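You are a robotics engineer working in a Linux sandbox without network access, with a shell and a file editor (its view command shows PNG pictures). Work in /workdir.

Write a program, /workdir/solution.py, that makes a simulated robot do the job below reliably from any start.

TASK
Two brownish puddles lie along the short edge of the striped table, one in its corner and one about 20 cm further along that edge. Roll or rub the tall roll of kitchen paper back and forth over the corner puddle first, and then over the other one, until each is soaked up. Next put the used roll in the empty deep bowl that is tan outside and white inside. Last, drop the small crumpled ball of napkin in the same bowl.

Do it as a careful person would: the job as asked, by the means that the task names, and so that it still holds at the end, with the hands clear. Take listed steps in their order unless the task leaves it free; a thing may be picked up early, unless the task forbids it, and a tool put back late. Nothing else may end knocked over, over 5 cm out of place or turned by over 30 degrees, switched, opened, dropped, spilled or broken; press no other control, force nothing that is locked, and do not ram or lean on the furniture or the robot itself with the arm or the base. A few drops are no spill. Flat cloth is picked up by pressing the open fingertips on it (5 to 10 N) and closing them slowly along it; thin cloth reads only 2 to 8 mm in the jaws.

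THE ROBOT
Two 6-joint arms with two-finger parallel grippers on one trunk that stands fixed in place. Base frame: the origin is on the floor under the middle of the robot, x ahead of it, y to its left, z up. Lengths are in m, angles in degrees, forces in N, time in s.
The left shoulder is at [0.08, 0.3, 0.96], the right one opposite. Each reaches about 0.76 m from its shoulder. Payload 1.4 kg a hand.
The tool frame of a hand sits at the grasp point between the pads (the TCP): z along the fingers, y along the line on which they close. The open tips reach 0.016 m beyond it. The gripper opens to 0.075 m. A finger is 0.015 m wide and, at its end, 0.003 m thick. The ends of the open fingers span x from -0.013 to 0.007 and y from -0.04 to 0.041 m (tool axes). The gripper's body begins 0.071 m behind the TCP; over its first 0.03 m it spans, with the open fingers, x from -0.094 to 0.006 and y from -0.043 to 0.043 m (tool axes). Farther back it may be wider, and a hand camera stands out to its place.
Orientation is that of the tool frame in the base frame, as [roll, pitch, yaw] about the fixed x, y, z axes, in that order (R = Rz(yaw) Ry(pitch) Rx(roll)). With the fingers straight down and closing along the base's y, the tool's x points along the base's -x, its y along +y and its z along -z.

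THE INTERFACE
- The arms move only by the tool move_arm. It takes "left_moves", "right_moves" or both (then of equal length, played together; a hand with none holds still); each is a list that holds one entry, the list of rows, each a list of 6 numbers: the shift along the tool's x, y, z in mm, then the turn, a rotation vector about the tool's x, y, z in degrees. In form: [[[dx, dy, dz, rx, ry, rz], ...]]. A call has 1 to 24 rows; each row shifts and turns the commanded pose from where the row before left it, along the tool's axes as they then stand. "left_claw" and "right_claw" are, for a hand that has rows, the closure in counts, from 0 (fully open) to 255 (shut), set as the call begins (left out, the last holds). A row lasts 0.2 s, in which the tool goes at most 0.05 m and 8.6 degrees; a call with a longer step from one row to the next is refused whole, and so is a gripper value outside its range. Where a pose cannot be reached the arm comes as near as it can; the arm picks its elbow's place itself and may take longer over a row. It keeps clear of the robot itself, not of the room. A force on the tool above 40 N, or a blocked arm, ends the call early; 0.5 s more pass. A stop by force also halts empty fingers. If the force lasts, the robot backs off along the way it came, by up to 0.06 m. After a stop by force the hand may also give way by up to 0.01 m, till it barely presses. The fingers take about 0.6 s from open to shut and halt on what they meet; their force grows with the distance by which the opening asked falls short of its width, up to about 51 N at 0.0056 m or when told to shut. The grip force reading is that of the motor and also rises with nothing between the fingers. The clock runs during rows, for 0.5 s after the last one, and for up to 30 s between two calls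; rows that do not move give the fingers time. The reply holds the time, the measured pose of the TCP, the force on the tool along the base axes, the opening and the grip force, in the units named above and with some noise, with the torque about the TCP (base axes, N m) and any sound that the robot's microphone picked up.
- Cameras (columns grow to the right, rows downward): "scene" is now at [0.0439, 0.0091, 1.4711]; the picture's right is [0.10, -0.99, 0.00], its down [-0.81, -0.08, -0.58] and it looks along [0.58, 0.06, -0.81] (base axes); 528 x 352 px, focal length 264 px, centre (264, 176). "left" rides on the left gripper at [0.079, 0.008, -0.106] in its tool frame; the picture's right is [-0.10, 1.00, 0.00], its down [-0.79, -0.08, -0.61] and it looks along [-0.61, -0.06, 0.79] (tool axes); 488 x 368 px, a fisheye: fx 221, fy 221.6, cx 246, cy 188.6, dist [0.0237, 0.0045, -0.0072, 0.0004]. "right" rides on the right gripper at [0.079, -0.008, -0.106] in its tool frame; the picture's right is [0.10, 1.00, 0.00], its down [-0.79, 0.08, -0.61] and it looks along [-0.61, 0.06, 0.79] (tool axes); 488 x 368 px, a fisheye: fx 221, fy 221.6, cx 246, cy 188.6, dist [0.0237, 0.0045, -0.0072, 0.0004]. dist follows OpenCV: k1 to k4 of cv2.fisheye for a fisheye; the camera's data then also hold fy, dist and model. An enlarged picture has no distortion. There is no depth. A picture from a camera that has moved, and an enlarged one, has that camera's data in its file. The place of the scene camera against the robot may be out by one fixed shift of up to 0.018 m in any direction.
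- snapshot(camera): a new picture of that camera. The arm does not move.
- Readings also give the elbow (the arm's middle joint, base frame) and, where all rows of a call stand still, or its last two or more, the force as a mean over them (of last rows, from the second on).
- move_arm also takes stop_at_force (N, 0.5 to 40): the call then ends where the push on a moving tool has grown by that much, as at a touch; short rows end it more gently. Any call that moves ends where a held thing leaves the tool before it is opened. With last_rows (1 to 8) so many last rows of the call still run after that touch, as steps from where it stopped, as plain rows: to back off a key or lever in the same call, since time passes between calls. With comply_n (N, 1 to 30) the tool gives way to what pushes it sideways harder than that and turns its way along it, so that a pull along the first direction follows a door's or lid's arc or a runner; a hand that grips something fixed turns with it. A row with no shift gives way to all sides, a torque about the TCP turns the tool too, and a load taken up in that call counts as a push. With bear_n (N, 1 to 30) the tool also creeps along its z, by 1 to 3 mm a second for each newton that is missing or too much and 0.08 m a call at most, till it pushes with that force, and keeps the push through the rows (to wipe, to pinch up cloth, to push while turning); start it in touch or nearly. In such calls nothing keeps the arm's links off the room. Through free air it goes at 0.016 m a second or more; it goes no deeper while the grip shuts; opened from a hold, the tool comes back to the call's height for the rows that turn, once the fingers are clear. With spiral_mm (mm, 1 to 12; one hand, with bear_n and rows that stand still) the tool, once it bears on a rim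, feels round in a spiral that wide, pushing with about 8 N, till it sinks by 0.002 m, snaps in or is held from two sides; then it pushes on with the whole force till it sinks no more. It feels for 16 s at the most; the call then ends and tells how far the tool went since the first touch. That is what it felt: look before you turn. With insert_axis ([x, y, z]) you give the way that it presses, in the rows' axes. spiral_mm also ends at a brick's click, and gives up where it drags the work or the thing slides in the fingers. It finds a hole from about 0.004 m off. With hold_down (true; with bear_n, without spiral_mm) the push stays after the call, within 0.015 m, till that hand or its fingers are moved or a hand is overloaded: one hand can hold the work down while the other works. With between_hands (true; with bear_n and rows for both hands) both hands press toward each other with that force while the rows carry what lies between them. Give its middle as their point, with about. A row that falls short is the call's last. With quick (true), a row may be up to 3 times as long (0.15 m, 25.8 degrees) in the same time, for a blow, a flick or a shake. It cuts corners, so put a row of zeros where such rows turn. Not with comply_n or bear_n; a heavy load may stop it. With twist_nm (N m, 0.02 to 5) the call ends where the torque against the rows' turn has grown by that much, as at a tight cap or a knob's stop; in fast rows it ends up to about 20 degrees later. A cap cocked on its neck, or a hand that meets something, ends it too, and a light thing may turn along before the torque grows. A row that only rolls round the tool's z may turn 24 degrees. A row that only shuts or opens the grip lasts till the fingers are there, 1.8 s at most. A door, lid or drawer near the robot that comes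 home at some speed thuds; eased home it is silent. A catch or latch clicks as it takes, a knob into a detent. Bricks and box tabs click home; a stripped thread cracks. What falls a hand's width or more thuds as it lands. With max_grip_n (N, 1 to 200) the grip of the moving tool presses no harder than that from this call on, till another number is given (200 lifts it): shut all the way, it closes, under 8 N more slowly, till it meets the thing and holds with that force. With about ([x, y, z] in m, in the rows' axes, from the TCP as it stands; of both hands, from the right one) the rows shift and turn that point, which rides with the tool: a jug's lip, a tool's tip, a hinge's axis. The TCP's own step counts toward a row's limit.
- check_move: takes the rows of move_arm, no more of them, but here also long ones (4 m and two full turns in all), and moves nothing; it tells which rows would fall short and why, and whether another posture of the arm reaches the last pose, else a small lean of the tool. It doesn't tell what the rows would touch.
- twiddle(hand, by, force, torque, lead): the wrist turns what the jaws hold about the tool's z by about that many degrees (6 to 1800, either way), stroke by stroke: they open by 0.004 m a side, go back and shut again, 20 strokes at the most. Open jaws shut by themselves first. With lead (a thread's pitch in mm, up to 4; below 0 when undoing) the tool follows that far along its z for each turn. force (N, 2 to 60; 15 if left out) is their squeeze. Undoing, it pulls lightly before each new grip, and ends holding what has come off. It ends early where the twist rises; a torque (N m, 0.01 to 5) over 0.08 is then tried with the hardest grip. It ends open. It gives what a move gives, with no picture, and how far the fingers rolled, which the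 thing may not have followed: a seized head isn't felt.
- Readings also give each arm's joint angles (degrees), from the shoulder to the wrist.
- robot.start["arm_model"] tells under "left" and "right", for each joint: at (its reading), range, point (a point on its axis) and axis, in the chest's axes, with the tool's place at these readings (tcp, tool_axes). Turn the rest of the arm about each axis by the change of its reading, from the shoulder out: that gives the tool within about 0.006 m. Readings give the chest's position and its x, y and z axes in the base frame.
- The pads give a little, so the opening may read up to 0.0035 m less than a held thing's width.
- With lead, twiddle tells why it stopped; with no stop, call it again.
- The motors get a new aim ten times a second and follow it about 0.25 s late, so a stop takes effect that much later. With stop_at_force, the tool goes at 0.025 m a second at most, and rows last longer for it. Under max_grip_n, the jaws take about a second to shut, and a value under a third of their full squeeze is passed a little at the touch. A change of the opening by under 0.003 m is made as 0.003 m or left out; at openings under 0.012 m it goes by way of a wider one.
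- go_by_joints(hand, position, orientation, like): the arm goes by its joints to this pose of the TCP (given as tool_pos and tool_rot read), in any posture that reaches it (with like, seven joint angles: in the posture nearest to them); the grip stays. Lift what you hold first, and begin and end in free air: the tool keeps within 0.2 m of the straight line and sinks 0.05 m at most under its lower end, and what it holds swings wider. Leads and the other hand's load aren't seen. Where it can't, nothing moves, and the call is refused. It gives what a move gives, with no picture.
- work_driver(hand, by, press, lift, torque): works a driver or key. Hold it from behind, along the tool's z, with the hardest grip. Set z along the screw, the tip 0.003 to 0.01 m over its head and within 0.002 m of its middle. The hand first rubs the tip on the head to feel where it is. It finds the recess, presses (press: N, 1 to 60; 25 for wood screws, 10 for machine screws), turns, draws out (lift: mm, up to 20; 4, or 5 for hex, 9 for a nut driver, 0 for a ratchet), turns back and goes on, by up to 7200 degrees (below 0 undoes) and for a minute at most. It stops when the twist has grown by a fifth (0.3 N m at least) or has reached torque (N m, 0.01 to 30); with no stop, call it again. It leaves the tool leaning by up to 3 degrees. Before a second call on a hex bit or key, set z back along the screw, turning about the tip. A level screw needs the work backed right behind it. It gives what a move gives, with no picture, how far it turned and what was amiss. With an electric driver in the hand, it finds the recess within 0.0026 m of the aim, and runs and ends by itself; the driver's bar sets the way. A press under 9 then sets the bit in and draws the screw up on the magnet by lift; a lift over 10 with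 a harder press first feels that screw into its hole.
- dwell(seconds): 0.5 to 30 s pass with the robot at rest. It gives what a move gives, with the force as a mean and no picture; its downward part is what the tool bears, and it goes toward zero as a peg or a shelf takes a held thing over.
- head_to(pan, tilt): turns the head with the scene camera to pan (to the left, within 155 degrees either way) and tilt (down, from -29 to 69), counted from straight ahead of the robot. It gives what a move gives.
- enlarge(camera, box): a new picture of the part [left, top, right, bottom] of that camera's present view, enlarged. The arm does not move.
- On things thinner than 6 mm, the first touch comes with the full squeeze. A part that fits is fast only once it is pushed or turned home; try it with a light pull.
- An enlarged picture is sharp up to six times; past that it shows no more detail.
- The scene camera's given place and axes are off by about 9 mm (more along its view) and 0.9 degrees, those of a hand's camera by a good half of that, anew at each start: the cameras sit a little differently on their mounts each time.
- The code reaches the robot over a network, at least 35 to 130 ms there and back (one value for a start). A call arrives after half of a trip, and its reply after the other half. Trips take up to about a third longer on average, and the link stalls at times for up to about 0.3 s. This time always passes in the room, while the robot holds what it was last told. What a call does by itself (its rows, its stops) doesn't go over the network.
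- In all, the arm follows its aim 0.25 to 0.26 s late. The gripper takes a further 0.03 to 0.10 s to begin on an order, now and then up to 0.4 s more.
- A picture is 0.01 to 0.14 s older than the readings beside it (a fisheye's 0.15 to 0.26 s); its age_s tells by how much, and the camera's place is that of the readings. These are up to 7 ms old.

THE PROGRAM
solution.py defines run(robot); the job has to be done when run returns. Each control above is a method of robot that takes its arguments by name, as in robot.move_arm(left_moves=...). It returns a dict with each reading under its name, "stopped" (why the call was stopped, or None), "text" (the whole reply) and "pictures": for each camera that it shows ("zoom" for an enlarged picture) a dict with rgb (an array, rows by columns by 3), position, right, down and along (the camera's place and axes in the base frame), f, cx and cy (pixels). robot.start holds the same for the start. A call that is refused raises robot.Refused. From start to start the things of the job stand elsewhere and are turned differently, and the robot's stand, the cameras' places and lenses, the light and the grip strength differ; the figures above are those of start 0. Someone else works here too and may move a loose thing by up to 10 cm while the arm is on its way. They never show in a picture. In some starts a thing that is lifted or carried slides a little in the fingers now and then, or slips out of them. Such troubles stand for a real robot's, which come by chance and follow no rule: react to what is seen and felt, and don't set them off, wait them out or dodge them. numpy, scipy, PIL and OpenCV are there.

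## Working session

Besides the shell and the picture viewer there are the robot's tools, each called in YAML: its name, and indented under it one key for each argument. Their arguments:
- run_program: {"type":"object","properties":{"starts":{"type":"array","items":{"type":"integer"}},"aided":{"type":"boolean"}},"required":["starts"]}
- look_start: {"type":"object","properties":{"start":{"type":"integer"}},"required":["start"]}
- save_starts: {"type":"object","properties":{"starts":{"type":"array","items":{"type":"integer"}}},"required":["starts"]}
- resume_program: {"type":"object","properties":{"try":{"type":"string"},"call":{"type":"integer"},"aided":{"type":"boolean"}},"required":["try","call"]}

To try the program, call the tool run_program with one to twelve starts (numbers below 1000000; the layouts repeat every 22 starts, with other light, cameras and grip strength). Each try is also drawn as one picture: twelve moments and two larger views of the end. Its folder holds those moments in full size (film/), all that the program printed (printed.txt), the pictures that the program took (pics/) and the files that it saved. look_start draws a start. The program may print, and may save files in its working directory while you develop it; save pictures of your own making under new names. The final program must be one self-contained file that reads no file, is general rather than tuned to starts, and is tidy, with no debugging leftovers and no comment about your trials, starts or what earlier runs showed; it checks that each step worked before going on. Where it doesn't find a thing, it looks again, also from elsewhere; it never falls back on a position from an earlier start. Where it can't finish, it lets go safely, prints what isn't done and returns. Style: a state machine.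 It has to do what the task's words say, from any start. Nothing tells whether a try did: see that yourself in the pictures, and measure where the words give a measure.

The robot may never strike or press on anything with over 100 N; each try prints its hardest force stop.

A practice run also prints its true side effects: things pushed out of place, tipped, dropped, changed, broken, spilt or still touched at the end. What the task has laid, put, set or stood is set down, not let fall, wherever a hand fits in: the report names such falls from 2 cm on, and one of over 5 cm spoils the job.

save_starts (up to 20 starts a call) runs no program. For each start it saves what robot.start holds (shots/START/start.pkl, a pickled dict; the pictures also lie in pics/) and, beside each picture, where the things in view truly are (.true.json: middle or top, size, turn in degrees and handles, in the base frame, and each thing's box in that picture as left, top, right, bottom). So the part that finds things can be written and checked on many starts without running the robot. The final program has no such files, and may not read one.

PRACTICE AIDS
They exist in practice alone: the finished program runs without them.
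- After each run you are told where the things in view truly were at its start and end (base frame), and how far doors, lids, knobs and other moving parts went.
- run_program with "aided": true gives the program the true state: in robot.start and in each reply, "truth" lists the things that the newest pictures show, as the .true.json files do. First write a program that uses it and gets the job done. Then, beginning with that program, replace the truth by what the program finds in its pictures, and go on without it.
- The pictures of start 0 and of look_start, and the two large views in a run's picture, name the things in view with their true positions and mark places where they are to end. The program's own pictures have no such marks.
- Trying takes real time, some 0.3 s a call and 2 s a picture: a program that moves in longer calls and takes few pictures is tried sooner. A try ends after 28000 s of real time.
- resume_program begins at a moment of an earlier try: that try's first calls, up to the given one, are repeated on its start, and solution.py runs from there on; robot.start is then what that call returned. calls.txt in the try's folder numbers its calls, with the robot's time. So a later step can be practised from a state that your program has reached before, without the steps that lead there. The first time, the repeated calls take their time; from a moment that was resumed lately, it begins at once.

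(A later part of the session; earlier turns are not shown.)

```bash
cd /workdir; ls; ls src tools; wc -l src/* tools/*; cat src/core.py
```

```text
__pycache__
pics
runs
shots
solution.py
src
start0
tools
view
src:
arm.py
core.py
dev.py
exp1.py
exp2.py
exp3.py
exp4.py
exp5.py
exp6.py
exp7.py
hands.py
rollfit.py

tools:
build.sh
fingers.py
kin.py
lg.sh
lib.py
mont.py
sheet.py
t1.py
t10.py
t2.py
t3.py
t4.py
t5.py
t6.py
t7.py
t8.py
t9.py
  142 src/arm.py
  148 src/core.py
   22 src/dev.py
   21 src/exp1.py
   49 src/exp2.py
   19 src/exp3.py
   37 src/exp4.py
   16 src/exp5.py
   63 src/exp6.py
   28 src/exp7.py
  227 src/hands.py
  153 src/rollfit.py
    2 tools/build.sh
   82 tools/fingers.py
   58 tools/kin.py
    3 tools/lg.sh
   12 tools/lib.py
   15 tools/mont.py
    9 tools/sheet.py
   19 tools/t1.py
   13 tools/t10.py
   11 tools/t2.py
   20 tools/t3.py
   41 tools/t4.py
   31 tools/t5.py
   15 tools/t6.py
   33 tools/t7.py
   21 tools/t8.py
   16 tools/t9.py
 1326 total
import cv2
import numpy as np
from scipy.ndimage import map_coordinates
from scipy.optimize import least_squares, minimize
from scipy.spatial.transform import Rotation

UP = np.array([0.0, 0.0, 1.0])
TABLE_Z = 0.85
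ROLL_RADIUS, ROLL_LENGTH, CORE_RADIUS = 0.0335, 0.198, 0.016
FLAP_OUT, FLAP_WIDTH, FLAP_LENGTH = 0.0345, 0.056, 0.152
BOWL_RADIUS, BOWL_FOOT_RADIUS, BOWL_HEIGHT = 0.099, 0.068, 0.13
NAPKIN_RADIUS = 0.022
FLAP_WAYS = np.arange(-180.0, 180.0, 3.0)


def unit(v):
    v = np.asarray(v, float)
    return v / np.linalg.norm(v, axis=-1, keepdims=True)


def turn(rotvec_deg):
    return Rotation.from_rotvec(np.asarray(rotvec_deg, float), degrees=True).as_matrix()


def turn_of(matrix):
    return Rotation.from_matrix(matrix).as_rotvec(degrees=True)


def tool_frame(yaw, pitch, roll=0.0):
    """Tool axes for fingers that head along yaw and point pitch degrees below level."""
    level = np.array([[0.0, 0.0, 1.0], [0.0, 1.0, 0.0], [-1.0, 0.0, 0.0]])
    return turn([0, 0, yaw]) @ turn([0, pitch, 0]) @ level @ turn([0, 0, roll])


def wrap(degrees):
    return (degrees + 180) % 360 - 180


def level_way(yaw):
    return np.array([np.cos(np.radians(yaw)), np.sin(np.radians(yaw)), 0.0])


def grid(*axes):
    return np.stack(np.meshgrid(*axes, indexing="ij"), -1).reshape(-1, len(axes))


class View:
    """One picture with its camera's geometry."""

    def __init__(self, picture):
        self.rgb = np.asarray(picture["rgb"], np.float32)
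        self.origin = np.array(picture["position"], float)
        self.axes = np.column_stack([picture["right"], picture["down"], picture["along"]])
        self.focal = np.array([picture["f"], picture.get("fy", picture["f"])], float)
        self.centre = np.array([picture["cx"], picture["cy"]], float) - 0.5
        self.dist = picture["dist"] if picture.get("model") == "fisheye" else None
        self.smooth = cv2.GaussianBlur(self.rgb, (0, 0), 0.8)

    def _bend(self, angle):
        a2 = angle * angle
        k = self.dist
        return 1 + a2 * (k[0] + a2 * (k[1] + a2 * (k[2] + a2 * k[3])))

    def project(self, points):
        local = (np.asarray(points) - self.origin) @ self.axes
        if self.dist is None:
            scale = 1 / np.maximum(local[..., 2], 1e-3)
        else:
            radius = np.maximum(np.hypot(local[..., 0], local[..., 1]), 1e-9)
            angle = np.arctan2(radius, local[..., 2])
            scale = angle * self._bend(np.minimum(angle, 1.6)) / radius
        return self.centre + self.focal * local[..., :2] * scale[..., None]

    def rays(self, pixels):
        flat = (np.asarray(pixels, float) - self.centre) / self.focal
        if self.dist is None:
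            local = np.concatenate([flat, np.ones_like(flat[..., :1])], -1)
        else:
            radius = np.maximum(np.linalg.norm(flat, axis=-1, keepdims=True), 1e-9)
            angle = radius
            for _ in range(6):
                angle = radius / self._bend(angle)
            local = np.concatenate([flat / radius * np.sin(angle), np.cos(angle)], -1)
        return unit(local @ self.axes.T)

    def on_level(self, pixels, z):
        rays = self.rays(pixels)
        return self.origin + rays * ((z - self.origin[2]) / rays[..., 2:])

    def shows(self, pixels, margin=2):
        height, width = self.rgb.shape[:2]
        inside = ((pixels >= margin) & (pixels <= np.array([width, height]) - 1 - margin)).all(-1)
        if self.dist is not None:
            inside &= np.linalg.norm(pixels - self.centre, axis=-1) < 0.49 * width
        return inside

    def colours(self, pixels, image=None):
        image = self.smooth if image is None else image
        flat = np.asarray(pixels, np.float32).reshape(-1, 2)
        count = len(flat)
        padded = np.zeros((-(-count // 1024) * 1024, 2), np.float32)
        padded[:count] = flat
        found = cv2.remap(image, padded.reshape(-1, 1024, 2), None, cv2.INTER_LINEAR,
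                          borderMode=cv2.BORDER_REPLICATE)
        return found.reshape((-1,) + image.shape[2:])[:count].reshape(np.shape(pixels)[:-1] + image.shape[2:])

    def outline(self, points, outward):
        """Pixels of outline points, and unit pixel steps that lead out of the thing there."""
        pixels = self.project(points)
        return pixels, unit(self.project(points + 1e-3 * outward) - pixels)


def finger_outline():
    """Points on the open fingers' edges as the hand camera sees them, with tangents (tool frame)."""
    edges = (([[-7.4, 37.5, 13], [-24.4, 37.5, -10], [-40, 37.5, -35]], 8, 1),
             ([[7.8, 39.3, 12], [7.8, 44, -14.9], [7.8, 56.9, -46]], 8, -1),
             ([[5.1, 38.3, 16], [5.1, 39.2, 16]], 2, -1))
    points, tangents = [], []
    for side in (-1, 1):
        for corners, count, sense in edges:
            corners = np.array(corners) * [1, side, 1] / 1000
            for a, b in zip(corners[:-1], corners[1:]):
                points += [a + (b - a) * (i + 0.5) / count for i in range(count)]
                tangents += [unit(b - a) * side * sense] * count
    return np.array(points), np.array(tangents)


def camera_shift(sightings):
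    """How far a hand camera sits from its given place (tool frame), from pictures of the open fingers."""
    points, tangents = finger_outline()

    def score(shifts, reach):
        total = 0
        for view, position, axes in sightings:
            pixels = view.project(position + points @ axes.T)
            along = unit(view.project(position + (points + 1e-3 * tangents) @ axes.T) - pixels)
            out = reach * np.column_stack([-along[:, 1], along[:, 0]])
            moved = view.project(position + (points - shifts[:, None]) @ axes.T)
            light = view.smooth.max(2) + 10
            total = total + np.tanh(3 * np.log(view.colours(moved + out, light)
                                               / view.colours(moved - out, light))).mean(1)
        return total / len(sightings)

    shifts = grid(np.arange(-15, 16, 1.5), np.arange(-10, 11, 1.0), np.arange(-18, 19, 1.5)) / 1000
    best = shifts[np.argmax(score(shifts, 2.0))]
    shifts = best + grid(*[np.arange(-2, 2.1, 0.25)] * 3) / 1000
    scores = score(shifts, 0.6)
    return shifts[scores >= np.quantile(scores, 0.995)].mean(0)
```

```bash
cd /workdir; cat src/arm.py src/rollfit.py
```

```text
HAND_BALLS = np.array([[83, 0, -112, 23], [42, 0, -125, 18], [-44, 0, -105, 52], [-44, 0, -166, 45],
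                       [-8, 44, -45, 16], [-8, -44, -45, 16], [-45, 38, -52, 20], [-45, -38, -52, 20],
                       [-2, 39, 8, 9], [-2, -39, 8, 9], [-5, 41, -15, 12], [-5, -41, -15, 12]]) / 1000


def swing_about(position, axes, point, rotvec):
    rotation = turn(rotvec)
    return point + rotation @ (position - point), rotation @ axes


class Arm:
    """One arm. Its poses are the read ones put right by the wrist joints' offsets."""

    def __init__(self, robot, side):
        self.robot, self.side = robot, side
        model = robot.start["arm_model"][side]
        points = np.array(model["point"]) + robot.start["chest position"]
        tcp = np.array(model["tcp"]) + robot.start["chest position"]
        axes = Rotation.from_matrix(np.array(model["tool_axes"]).T).as_matrix()
        wrist = points[6] + axes[:, 2] * (axes[:, 2] @ (points[5] - points[6]))
        self.base = np.r_[points[0, :2], points[1, 2]]
        self.shoulder_offset = np.linalg.norm(points[1] - self.base)
        self.span = np.linalg.norm(points[3] - points[1]) + np.linalg.norm(points[4] - points[3])
        self.to_wrist = axes.T @ (wrist - tcp)
        self.wrist_link = np.linalg.norm(wrist - points[4])
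        self.home = tcp, axes
        self.camera_shift = np.zeros(3)
        self.bend, self.twist, self.offset = 0.0, 0.0, np.zeros(3)
        self.read(robot.start)
        self.command = self.reading

    def joints_of(self, position, axes):
        """The wrist's middle, the point where the hand pitches, and the axis of that pitch."""
        wrist = position + axes @ self.to_wrist
        normal = unit(np.cross(UP, wrist - self.base))
        return wrist, wrist - self.wrist_link * unit(axes[:, 2] - normal * (normal @ axes[:, 2])), normal

    def bent(self, position, axes, bend, twist):
        wrist, pitch_point, normal = self.joints_of(position, axes)
        return swing_about(*swing_about(position, axes, wrist, twist * axes[:, 2]), pitch_point, bend * normal)

    def calibrate(self, bend, twist):
        self.bend, self.twist = bend, twist
        self.offset = self.home[0] - self.bent(*self.home, bend, twist)[0]
        self.position, self.axes = self.to_true(*self.reading)

    def to_true(self, position, axes):
        position, axes = self.bent(position, axes, self.bend, self.twist)
        return position + self.offset, axes

    def to_read(self, position, axes):
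        return self.bent(position - self.offset, axes, -self.bend, -self.twist)

    @property
    def aim(self):
        return self.to_true(*self.command)

    def read(self, reply):
        self.reply = reply
        self.reading = (np.array(reply[self.side + "_tool_pos"]),
                        Rotation.from_euler("xyz", reply[self.side + "_tool_rot"], degrees=True).as_matrix())
        self.position, self.axes = self.to_true(*self.reading)
        self.gap = reply[self.side + "_finger_gap"]

    def heading(self, point):
        way = np.asarray(point)[:2] - (self.base + self.offset)[:2]
        return float(np.degrees(np.arctan2(way[1], way[0])))

    def spare(self, position, axes):
        """How much farther than this pose the arm stretches with its elbow usefully bent; below 0: out of reach."""
        _, pitch_point, normal = self.joints_of(position - self.offset, axes)
        shoulder = self.base + self.shoulder_offset * np.cross(normal, UP)
        stretch = np.linalg.norm(pitch_point - shoulder)
        if abs(normal @ axes[:, 2]) > 0.975 or stretch < 0.11:
            return -1.0
        return self.span - 0.011 - stretch

    def hull(self, position, axes):
        """Balls that cover the hand and the wrist: middles and radii."""
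        pitch_point = self.joints_of(position - self.offset, axes)[1] + self.offset
        return np.vstack([position + HAND_BALLS[:, :3] @ axes.T, pitch_point]), np.r_[HAND_BALLS[:, 3], 0.045]

    def follow(self, poses, step=0.035, angle=7.0, claw=None, **options):
        """Commands the tool through poses on straight lines; returns why it was stopped, or None."""
        stations, (position, axes) = [self.command], self.aim
        for goal, goal_axes in poses:
            way, swing = np.asarray(goal) - position, turn_of(axes.T @ goal_axes)
            count = max(1, int(np.ceil(max(np.linalg.norm(way) / step, np.linalg.norm(swing) / angle))))
            stations += [self.to_read(position + way * k / count, axes @ turn(swing * k / count))
                         for k in range(1, count + 1)]
            position, axes = np.asarray(goal), goal_axes
        rows = [np.r_[1000 * a.T @ (q - p), turn_of(a.T @ b)].tolist()
                for (p, a), (q, b) in zip(stations[:-1], stations[1:])]
        if claw is not None:
            options[self.side + "_claw"] = int(claw)
        for first in range(0, len(rows), 24):
            options[self.side + "_moves"] = [rows[first:first + 24]]
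            self.read(self.robot.move_arm(**options))
            if self.reply["stopped"] or "short" in self.reply["text"]:
                print([l for l in self.reply["text"].split("\n") if "short" in l], self.reply["stopped"])  # DEBUG
                self.command = self.reading
                return self.reply["stopped"] or "out of reach"
            self.command = stations[min(first + 24, len(rows))]
        return None

    def move(self, position, axes=None, **options):
        return self.follow([(position, self.aim[1] if axes is None else axes)], **options)

    def shift(self, way, **options):
        return self.move(self.aim[0] + way, **options)

    def trim(self, target, tolerance=0.001):
        """Brings the fingers onto a target, across their length, by the wrist's light joints alone."""
        for _ in range(4):
            miss = (target - self.position) @ self.axes
            if np.hypot(*miss[:2]) < tolerance:
                break
            position, axes = self.aim
            wrist, pitch_point, normal = self.joints_of(position - self.offset, axes)
            wrist, pitch_point = wrist + self.offset, pitch_point + self.offset
            sway = unit(np.cross(axes[:, 2], normal))
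            effects = np.column_stack([np.cross(sway, position - wrist), np.cross(normal, position - pitch_point)])
            angles = np.clip(np.degrees(np.linalg.solve((axes.T @ effects)[:2], miss[:2])), -4, 4)
            self.move(*swing_about(*swing_about(position, axes, wrist, angles[0] * sway),
                                   pitch_point, angles[1] * normal))

    def grip(self, claw, **options):
        return self.follow([self.aim] * 4, claw=claw, **options)

    def view_of(self, picture, reading):
        """A picture of the hand's camera, placed where that camera truly was."""
        view = View(picture)
        position, axes = self.to_true(*reading)
        view.origin = position + axes @ (reading[1].T @ (view.origin - reading[0]) + self.camera_shift)
        view.axes = axes @ reading[1].T @ view.axes
        return view

    def look(self):
        self.follow([self.aim])
        return self.view_of(self.robot.snapshot(camera=self.side)["pictures"][self.side], self.reading)


def across(axes):
    """Two unit vectors square to each of the given ones."""
    first = unit(np.cross(axes, [0.13, 0.99, 0.05]))
    return first, np.cross(axes, first)


def dot(a, b):
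    return np.einsum("...i,...i->...", a, b)


def saturate(value, knee):
    return value / (value + knee)


def contrast(a, b):
    difference = a - b
    return np.sqrt(dot(difference, difference)) / (np.maximum(a, b) @ np.full(3, 1 / 3, np.float32) + 25)


def body_outline(eye):
    """A roll's edges as seen from eye (in the roll's frame, z along it): points and outward directions."""
    distance = np.maximum(np.hypot(eye[..., 0], eye[..., 1]), 1.05 * ROLL_RADIUS)
    facing, graze = np.arctan2(eye[..., 1], eye[..., 0]), np.arccos(ROLL_RADIUS / distance)
    along = np.array([0.08, 0.25, 0.42, 0.58, 0.72, 0.82, 0.87, 0.91, 0.95])
    along = np.r_[-along, along] * ROLL_LENGTH / 2
    steps = np.linspace(-0.93, 0.93, 14)
    points, outward = [], []
    for sign in (-1, 1):
        angle = facing + sign * graze + 0 * along
        normal = np.stack([np.cos(angle), np.sin(angle), 0 * angle], -1)
        points.append(ROLL_RADIUS * normal + along[:, None] * UP)
        outward.append(normal)
    for sign in (-1, 1):
        face_shown = sign * eye[..., 2] > ROLL_LENGTH / 2
        angle = facing + np.where(face_shown, np.pi + steps * (np.pi - graze), steps * graze)
        normal = np.stack([np.cos(angle), np.sin(angle), 0 * angle], -1)
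        rim = (ROLL_RADIUS - 0.001) * normal + sign * UP * ROLL_LENGTH / 2
        square = unit(np.cross(np.cross(UP, normal), rim - eye))
        points.append(rim)
        outward.append(square * np.sign(dot(square, normal + sign * UP))[..., None])
    return np.concatenate(points, 1), np.concatenate(outward, 1)


def flap_outline(eye):
    """The free edges of the roll's loose sheet, as body_outline gives those of the roll."""
    ends = [[FLAP_OUT, FLAP_WIDTH * y, 0.004 + z * FLAP_LENGTH / 2] for z in (-1, 1) for y in (0.3, 0.5, 0.7, 0.88)]
    points = np.array(ends + [[FLAP_OUT, FLAP_WIDTH, 0.004 + z * FLAP_LENGTH / 2] for z in np.linspace(-0.9, 0.9, 8)])
    outward = np.array([[0, 0, -1.0]] * 4 + [[0, 0, 1.0]] * 4 + [[0, 1.0, 0]] * 8)
    square = unit(np.cross(np.cross(outward, [1.0, 0, 0]), points - eye))
    return points + 0 * eye, square * np.sign(dot(square, outward) + 1e-9)[..., None]


def beside_body(eye, points):
    """How far the lines of sight to these points pass from the roll's body, and which points lie beyond it."""
    rays = points - eye
    level = np.maximum(dot(rays[..., :2], rays[..., :2]), 1e-9)
    share = -dot(eye[..., :2], rays[..., :2]) / level
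    nearest = eye + rays * share[..., None]
    aside = np.hypot(nearest[..., 0], nearest[..., 1])
    chord = np.sqrt(np.maximum(ROLL_RADIUS ** 2 - aside ** 2, 0) / level)
    over = np.abs(nearest[..., 2]) - chord * np.abs(rays[..., 2]) - ROLL_LENGTH / 2
    return np.maximum(aside - ROLL_RADIUS, over * np.sqrt(level / dot(rays, rays))), share < 1


def roll_outline(origin, centres, frames):
    """Edges of rolls with their loose sheets: points, outward directions and which stand against the room."""
    eye = np.einsum("ni,nij->nj", origin - centres, frames)[:, None]
    body, body_out = body_outline(eye)
    rays = body - eye
    with np.errstate(divide="ignore", invalid="ignore"):
        crossing = eye + rays * ((FLAP_OUT - eye[..., :1]) / rays[..., :1])
    body_free = ~((np.abs(crossing[..., 1] - FLAP_WIDTH / 2) < FLAP_WIDTH / 2 + 0.008)
                  & (np.abs(crossing[..., 2] - 0.004) < FLAP_LENGTH / 2 + 0.002))
    flap, flap_out = flap_outline(eye)
    flap_free = beside_body(eye, flap)[0] > 0.003
    back = frames.transpose(0, 2, 1)
    return (centres[:, None] + np.concatenate([body, flap], 1) @ back,
            np.concatenate([body_out, flap_out], 1) @ back, np.concatenate([body_free, flap_free], 1))


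def paper_map(view):
    """From 0 to 1: how much each pixel looks like plain paper."""
    rgb = view.smooth + 8
    top, low = rgb.max(2), rgb.min(2)
    pale = np.clip((top - 45) / 25, 0, 1) * np.clip((0.55 - (top - low) / top) / 0.12, 0, 1)
    return (pale * np.clip((rgb[..., 0] / rgb[..., 2] - 0.85) / 0.1, 0, 1)).astype(np.float32)


def roll_edges(view, paper, centres, frames, reach):
    """For each edge point of each roll: how well the picture bears it out, and whether it counts."""
    points, outward, free = roll_outline(view.origin, centres, frames)
    pixels, out = view.outline(points, outward)
    outside, inside, deep, deeper = (view.colours(pixels + k * out) for k in (reach, -reach, -reach - 3, -2 * reach - 5))
    is_paper = view.colours(pixels - (reach + 1) * out, paper)
    edge = saturate(contrast(inside, outside), 0.25) * is_paper - saturate(contrast(deep, deeper), 0.25)
    return edge + 0.15 * (is_paper - 1) - 0.05, free & view.shows(pixels)


def search(score, size, rounds=9, count=1000, seed=0):
    """Cross-entropy search over parameters that are standard normal beforehand."""
    random = np.random.default_rng(seed)
    samples = random.normal(size=(6 * count, size))
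    for step in range(rounds):
        values = score(samples, step / (rounds - 1))
        elite = samples[np.argsort(-values)[:40]]
        spread = np.linalg.cholesky(np.cov(elite.T) + 1e-6 * np.eye(size))
        samples = np.repeat(elite, count // 40, 0)
        samples = np.vstack([elite, samples + 0.6 * random.normal(size=samples.shape) @ spread.T])
    return elite[0]


def fit_roll(view, centre, axis, pivot, spread, tilt):
    """The roll near a guess (spread in m, tilt in degrees about pivot): middle, axis and how well it fits."""
    paper = paper_map(view)
    first, second = across(axis)
    lever = (centre - pivot) @ axis

    def poses(x):
        axes = unit(axis + np.radians(tilt) * (x[:, 3:4] * first + x[:, 4:5] * second))
        side = x[:, 5:6] * first + x[:, 6:7] * second
        side = unit(side - axes * dot(axes, side)[:, None])
        return centre + spread * x[:, :3] + lever * (axes - axis), np.stack([side, np.cross(axes, side), axes], -1)

    def score(x, progress):
        x[:, 5:] = unit(x[:, 5:])
        edges, counted = roll_edges(view, paper, *poses(x), reach=4.0 - 2.7 * progress)
        return (edges * counted).sum(1) / 60 - 0.005 * dot(x[:, :5], x[:, :5])

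    centres, frames = poses(search(score, 7)[None])
    edges, counted = roll_edges(view, paper, centres, frames, 1.5)
    fit_roll.last = centres, frames  # DEBUG
    return centres[0], frames[0, :, 2], float((edges * counted).sum() / max(counted.sum(), 25))


def flap_scores(view, centre, axis):
    """How well the picture bears out each way (FLAP_WAYS) in which an upright roll's loose sheet may point."""
    angles = np.radians(FLAP_WAYS) - np.arctan2(FLAP_WIDTH, FLAP_OUT)
    side = np.column_stack([np.cos(angles), np.sin(angles), 0 * angles])
    side = unit(side - np.outer(side @ axis, axis))
    frames = np.stack([side, np.cross(axis, side), axis + 0 * side], 1)
    eye = (frames @ (view.origin - centre))[:, None]
    flap, outward = flap_outline(eye)
    clearance, behind = beside_body(eye, flap)
    pixels, out = view.outline(centre + flap @ frames, outward @ frames)
    edge = np.max([contrast(view.colours(pixels + (k + 1.5) * out), view.colours(pixels + (k - 1.5) * out))
                   for k in (-1.5, 0, 1.5)], 0)
    rough = contrast(view.colours(pixels - 4 * out), view.colours(pixels - 7 * out))
    against_room = saturate(edge, 0.25) * view.colours(pixels - 3 * out, paper_map(view)) - saturate(rough, 0.2) - 0.25
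    against_body = saturate(edge, 0.08) - saturate(rough, 0.08) - 0.25
    scores = np.where(clearance > 0.003, against_room, np.where((clearance < -0.004) & ~behind, against_body, 0))
    return (scores * view.shows(pixels)).sum(1)
```

```bash
cd /workdir; cat src/hands.py src/exp7.py src/dev.py; cat tools/lib.py tools/lg.sh tools/build.sh
```

```text
WORK_PITCH = 36


def bowl_distance(points, bowl):
    """How far points lie from the bowl's wall."""
    local = np.stack([np.linalg.norm(points[..., :2] - bowl[:2], axis=-1) - BOWL_FOOT_RADIUS,
                      points[..., 2] - TABLE_Z], -1)
    wall = np.array([BOWL_RADIUS - BOWL_FOOT_RADIUS, BOWL_HEIGHT])
    return np.linalg.norm(local - np.clip(local @ wall / (wall @ wall), 0, 1)[..., None] * wall, axis=-1)


def rod_distance(points, centre, axis):
    """How far points lie from a roll's body."""
    along = (points - centre) @ axis
    aside = np.linalg.norm(points - centre - along[..., None] * axis, axis=-1) - ROLL_RADIUS
    beyond = np.abs(along) - ROLL_LENGTH / 2
    return np.hypot(np.maximum(aside, 0), np.maximum(beyond, 0)) + np.minimum(np.maximum(aside, beyond), 0)


def flap_leaves_room(angle, front=True):
    """Whether the fingers pass a loose sheet that points this many degrees from the way they come."""
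    return (np.abs(wrap(angle - 25)) <= 47) | (front & (np.abs(wrap(angle - 180)) <= 15))


class Hold:
    """How the roll sits in the hand."""

    def __init__(self, arm, centre, axis, fit_for_work):
        self.centre, self.axis = (centre - arm.position) @ arm.axes, axis @ arm.axes
        self.fit_for_work = fit_for_work

    def roll(self, position, axes):
        return position + axes @ self.centre, axes @ self.axis

    def pose(self, foot, yaw, lean=0.0):
        """The hand's pose that puts the roll's foot there, its top leaning back by lean degrees."""
        left = unit(np.array([0.0, 1.0, 0.0]) - self.axis * self.axis[1])
        axes = turn([0, 0, yaw]) @ turn([0, -lean, 0]) @ np.array([np.cross(left, self.axis), left, self.axis])
        return foot - axes @ (self.centre - self.axis * ROLL_LENGTH / 2), axes


class Handling:
    """The left arm's moves among the things on the table."""

    def __init__(self, robot):
        self.robot, self.arm = robot, Arm(robot, "left")
        self.bowl = self.napkin = self.roll = self.hold = None
        self.sightings = []

    def clearance(self, position, axes, spare_roll=True):
        """The least room between the hand, with the roll if it holds it, and the things around."""
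        middles, radii = self.arm.hull(position, axes)
        room = [middles[:, 2] - radii - TABLE_Z + 0.015]
        if self.hold:
            centre, axis = self.hold.roll(position, axes)
            middles = np.vstack([middles, centre + np.outer(np.linspace(-0.085, 0.085, 7), axis)])
            radii = np.r_[radii, [ROLL_RADIUS + 0.003] * 7]
        elif self.roll is not None and spare_roll:
            room.append(rod_distance(middles, *self.roll) - radii)
        room.append(bowl_distance(middles, self.bowl) - radii)
        if self.napkin is not None:
            room.append(np.linalg.norm(middles - self.napkin, axis=1) - radii - NAPKIN_RADIUS)
        return np.concatenate(room).min()

    def path_room(self, poses):
        room = 1.0
        for (a, a_axes), (b, b_axes) in zip(poses[:-1], poses[1:]):
            swing = turn_of(a_axes.T @ b_axes)
            for share in np.linspace(0, 1, 2 + int(np.linalg.norm(b - a) / 0.02 + np.linalg.norm(swing) / 8))[1:]:
                pose = a + share * (b - a), a_axes @ turn(share * swing)
                room = min(room, self.clearance(*pose), 0.03 + 10 * self.arm.spare(*pose))
        return room

    def travel(self, position, axes, step=0.03):
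        """Goes to a pose by the plainest way that keeps clear of things."""
        start, goal = self.arm.aim, (position, axes)

        def drawn(pose, back, up):
            return pose[0] - back * level_way(self.arm.heading(pose[0])) + up * UP, pose[1]

        wanted = min(0.025, self.clearance(*start), self.clearance(*goal)) - 0.002
        ways = [[goal]] + [[drawn(start, back, up), drawn(goal, back, up), goal]
                           for back, up in ((0, 0.04), (0.05, 0.02), (0.04, 0.08), (0.12, 0.05), (0.08, 0.15))]
        rooms = []
        for way in ways:
            rooms.append(self.path_room([start] + way))
            if rooms[-1] >= wanted:
                break
        return self.arm.follow(ways[int(np.argmax(rooms))], step=step)

    def calibrate(self, centre, axis):
        """Finds the wrist's offsets from sightings of the roll, which stands upright on the table."""
        arm = self.arm
        self.sightings.append((arm.reading, (centre - arm.position) @ arm.axes, axis @ arm.axes))

        def misses(offsets):
            arm.calibrate(*offsets)
            found = []
            for reading, centre, axis in self.sightings:
                position, axes = arm.to_true(*reading)
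                height = (position + axes @ centre)[2] - TABLE_Z - ROLL_LENGTH / 2
                found += [height / 0.002, *np.degrees(axes[:2] @ axis) / 1.5]
            return found

        arm.calibrate(*least_squares(misses, [arm.bend, arm.twist], loss="soft_l1").x)
        return arm.position + arm.axes @ self.sightings[-1][1]

    def study_roll(self):
        """Looks at the standing roll from two places; returns the evidence on its loose sheet, or None."""
        arm, evidence = self.arm, 0
        for distance, height, pitch, aside in ((0.15, 0.07, 35, 0), (0.11, 0.06, 27, 0)):
            centre = self.roll[0]
            yaw = arm.heading(centre) + aside
            distance = min(distance, np.linalg.norm((centre - arm.base)[:2]) - 0.28)
            place = centre - distance * level_way(yaw) + height * UP
            while arm.spare(place, tool_frame(yaw, pitch)) < 0.005:
                place = place - 0.005 * level_way(yaw)
            self.travel(place, tool_frame(yaw, pitch))
            view = arm.look()
            spread, tilt = (0.008, 2) if self.sightings else (0.02, 4)
            centre, axis, quality = fit_roll(view, centre, UP, arm.position, spread, tilt)
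            print('  study', centre, np.degrees(axis[:2]), round(quality, 2))  # DEBUG
            if quality < 0.2:
                return None
            evidence = evidence + flap_scores(view, centre, axis)
            self.roll = self.calibrate(centre, axis), UP
        return evidence

    def grip_point(self, top, yaw, pitch, deep):
        lowest = 0.007 * np.cos(np.radians(pitch)) + 0.010 * np.sin(np.radians(pitch))
        return top - 0.004 * level_way(yaw) - UP * (0.043 if deep else 0.0135 - lowest)

    def plan_grip(self, flaps):
        """The best way to take the standing roll: yaw, pitch and whether the fingers go down beside it."""
        top = self.roll[0] + UP * ROLL_LENGTH / 2
        heading, plans = self.arm.heading(top), []
        for aside in range(-45, 46, 5):
            yaw = heading + aside
            for deep in (True, False):
                if deep and not flap_leaves_room(flaps - yaw).all():
                    continue
                for pitch in range(WORK_PITCH if deep else 10, -17, -2):
                    point, axes = self.grip_point(top, yaw, pitch, deep), tool_frame(yaw, pitch)
                    poses = [(point - back * level_way(yaw), axes) for back in (0, 0.035, 0.07)]
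                    room = min(self.clearance(*pose, spare_roll=False) for pose in poses)
                    spare = min(self.arm.spare(*pose) for pose in poses)
                    if spare > 0.002 and room > 0.012 or not deep and pitch == -16:
                        behind = flap_leaves_room(flaps - yaw, front=False).all()
                        off_middle = np.abs(wrap(flaps - yaw - (25 if behind else 180))).max() if deep else 0
                        merit = (100 * deep + 30 * (deep and behind) + pitch - 0.25 * abs(aside) - 0.3 * off_middle
                                 + 3000 * min(spare, 0) + 3000 * min(room - 0.012, 0))
                        plans.append((merit, yaw, pitch, deep))
                        break
        return max(plans)[1:]

    def grasp_standing_roll(self, yaw, pitch, deep):
        """Slides the open fingers round the roll under the hand camera's eye; False if the roll isn't there."""
        arm, ahead, axes = self.arm, level_way(yaw), tool_frame(yaw, pitch)
        half = UP * ROLL_LENGTH / 2
        top = self.roll[0] + half
        self.travel(self.grip_point(top, yaw, pitch, deep) - 0.085 * ahead, axes)
        for back in (0.07, 0.055):
            place = self.grip_point(top, yaw, pitch, deep) - back * ahead
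            arm.move(place, axes, step=0.01)
            arm.trim(place)
            centre, axis, quality = fit_roll(arm.look(), top - half, UP, top, 0.004, 1.0)
            top = centre + axis * ROLL_LENGTH / 2
            print('  near', top, np.degrees(axis[:2]), round(quality, 2))  # DEBUG
            if quality < 0.2:
                return False
        point = self.grip_point(top, yaw, pitch, deep)
        for back in (0.055, 0.028, 0.014, 0.0):
            if back < 0.05:
                arm.shift(ahead * ((point - arm.position) @ ahead - back), step=0.008)
            arm.trim(point - back * ahead)
        tr(arm)  # DEBUG
        arm.grip(255)
        show('shut', arm); tr(arm)  # DEBUG
        self.roll = top - half, UP
        return 0.035 < arm.gap < 0.07

    def held_pose(self, place, height, aside=0.0, lean=0.0):
        return self.hold.pose(np.r_[place[:2], TABLE_Z + height], self.arm.heading(place) + aside, lean)

    def lift_roll(self, height):
        """Raises the held roll, drawing it in where the arm is too stretched to go straight up."""
        arm = self.arm
        position, axes = arm.aim
        centre, axis = self.hold.roll(arm.position, arm.axes)
        rise = TABLE_Z + height - (centre - axis * ROLL_LENGTH / 2)[2]
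        goal = arm.position + rise * UP
        while arm.spare(goal, axes) < 0.008 and np.linalg.norm(goal[:2] - position[:2]) < 0.12:
            goal = goal - 0.004 * level_way(arm.heading(goal))
        arm.move(goal, step=0.012)

    def touch_down(self, deepest):
        """Lowers the hand till what it holds bears on something; returns whether it did."""
        arm, stalled = self.arm, 0
        for _ in range(int(deepest / 0.004)):
            before = arm.position[2]
            arm.shift(-0.004 * UP)
            stalled = stalled + 1 if before - arm.position[2] < 0.0018 else 0
            if stalled == 2:
                return True
        return False

    def stand_roll(self, place, aside):
        """Stands the held roll on the table and draws the fingers off it."""
        arm = self.arm
        self.lift_roll(0.075)
        self.travel(*self.held_pose(place, 0.07, aside), step=0.02)
        arm.move(*self.held_pose(place, 0.025, aside), step=0.01)
        touched = self.touch_down(0.06)
        show('touched', arm); tr(arm)  # DEBUG
        arm.shift(0.003 * UP)
        centre, _ = self.hold.roll(arm.position, arm.axes)
        self.let_go()
        self.roll = np.r_[centre[:2], TABLE_Z + ROLL_LENGTH / 2], UP
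        arm.shift(-0.075 * unit(arm.axes[:, 2] * [1, 1, 0]), step=0.01)
        tr(arm)  # DEBUG
        return touched

    def let_go(self):
        self.arm.grip(0)
        self.hold = None
def get_working_grip(robot):
    T = truth(robot.start); job = Handling(robot); arm = job.arm
    arm.camera_shift = camera_shift([(arm.view_of(robot.start['pictures']['left'], arm.reading), arm.position, arm.axes)])
    job.roll = np.array(T['kitchen roll']['centre']), UP; job.bowl = np.array(T['enamel bowl']['centre'])
    job.napkin = np.array(T['crumpled napkin']['centre'])
    arm.move([0.36, 0.3, 1.05], tool_frame(0, 55))
    robot.head_to(pan=8, tilt=48)
    P = job.bowl[:2]+[-0.065, 0.37]
    for k in range(4):
        ev = job.study_roll()
        v = View(zoom_at(robot, job.roll[0], 4)['pictures']['zoom'])
        c, ax, q = fit_roll(v, job.roll[0], UP, job.roll[0], 0.015, 0.7); ev = ev+flap_scores(v, c, ax)*(q > 0.25)
        flaps = FLAP_WAYS[ev > ev.max()-1.5]
        t = tr(arm, fresh=True)
        yaw, pitch, deep = job.plan_grip(flaps)
        print('flaps', flaps, round(ev.max(), 1), 'true', wrap(t['yaw']-47), 'plan', round(yaw), pitch, deep, 'alpha', round(wrap(t['yaw']-47-yaw)), 'cal', round(arm.bend, 1), round(arm.twist, 1))
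        ok = job.grasp_standing_roll(yaw, pitch, deep)
        good = deep and pitch >= WORK_PITCH-6 and flap_leaves_room(flaps-yaw, False).all()
        job.hold = Hold(arm, *job.roll, good)
        if good: break
        need = wrap(25-(FLAP_WAYS[np.argmax(ev)]-yaw))
        job.stand_roll(P, np.clip(need, -50, 50))
    return job, P
def run(robot):
    job, P = get_working_grip(robot); arm = job.arm
    job.lift_roll(0.07); tr(arm)
    job.travel(*job.held_pose(P, 0.07)); tr(arm)
    pickle.dump((arm.bend, arm.twist, arm.camera_shift, arm.command, job.hold.centre, job.hold.axis, arm.home, job.bowl), open('state.pkl', 'wb'))

import pickle
np.set_printoptions(precision=3, suppress=True, linewidth=200)
def truth(robot_reply):
    return {t['name']: t for t in robot_reply.get('truth', [])}
def show(tag, arm):
    p, a = arm.aim
    print(f"{tag:10s} t={arm.reply['time_s']:.0f} p={arm.position} err={((arm.position-p)*1000).round(1)} rot={turn_of(arm.axes@a.T).round(1)} F={arm.reply[arm.side+'_ft_force']} gap={arm.gap} gf={arm.reply[arm.side+'_finger_force']} {(arm.reply['stopped'] or '')[:50]}", arm.reply.get('sound',''))
def zoom_at(robot, P, k, c=None):
    c = c or View(robot.snapshot(camera='scene')['pictures']['scene'])
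    u, v = c.project(P)
    w, h = 528/k, 352/k
    l = np.clip(u-w/2, 0, 528-w); t = np.clip(v-h/2, 0, 352-h)
    return robot.enlarge(camera='scene', box=[int(l), int(t), int(l+w), int(t+h)])
def tr(arm, name='kitchen roll', fresh=False):
    t = truth(arm.robot.snapshot(camera='scene') if fresh else arm.reply).get(name)
    if t: print('     true', name[-6:], t['centre'], 'tilt', t['tilt'], 'yaw', t['yaw'], 'z', t['foot_top_z'], 'in hand', ((t['centre']-arm.position)@arm.axes*1000).round(1))
    return t
import builtins
_log = open('log.txt', 'w')
def print(*a, **k):
    builtins.print(*a, **k, file=_log, flush=True)
import sys,time,pickle,json,glob,os;sys.path.insert(0,'/workdir/tools')
from mont import mont
import numpy as np,cv2
def src(*names): return ''.join(open(f'/workdir/src/{n}.py').read() for n in names)
def pic(path):
    d=json.load(open(path[:-4]+'.json'));d['rgb']=cv2.imread(path)[:,:,::-1].copy();return d
def bgr(v): return np.clip(v.rgb,0,255)[:,:,::-1].astype(np.uint8).copy()
def dots(im,px,c=(0,255,0),r=1):
    for u in np.reshape(px,(-1,2)):
        if np.all(np.abs(u)<5000): cv2.circle(im,(int(u[0]*16),int(u[1]*16)),int(16*r),c,-1,cv2.LINE_AA,4)
    return im
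np.set_printoptions(precision=2,suppress=True,linewidth=200)
#!/bin/bash
# lg.sh RUN [grep -v pattern]
for d in /workdir/runs/$1_start*; do echo "== ${d##*_start}"; cut -c1-170 $d/log.txt | sed 's/ rot=\[[^]]*\]//; s/ F=\[[^]]*\]//; s/n roll //; s/  */ /g' | grep -vE "${2:-^$}"; done
#!/bin/bash
cd /workdir/src; cat "$@" > /workdir/solution.py; python3 -m py_compile /workdir/solution.py
```

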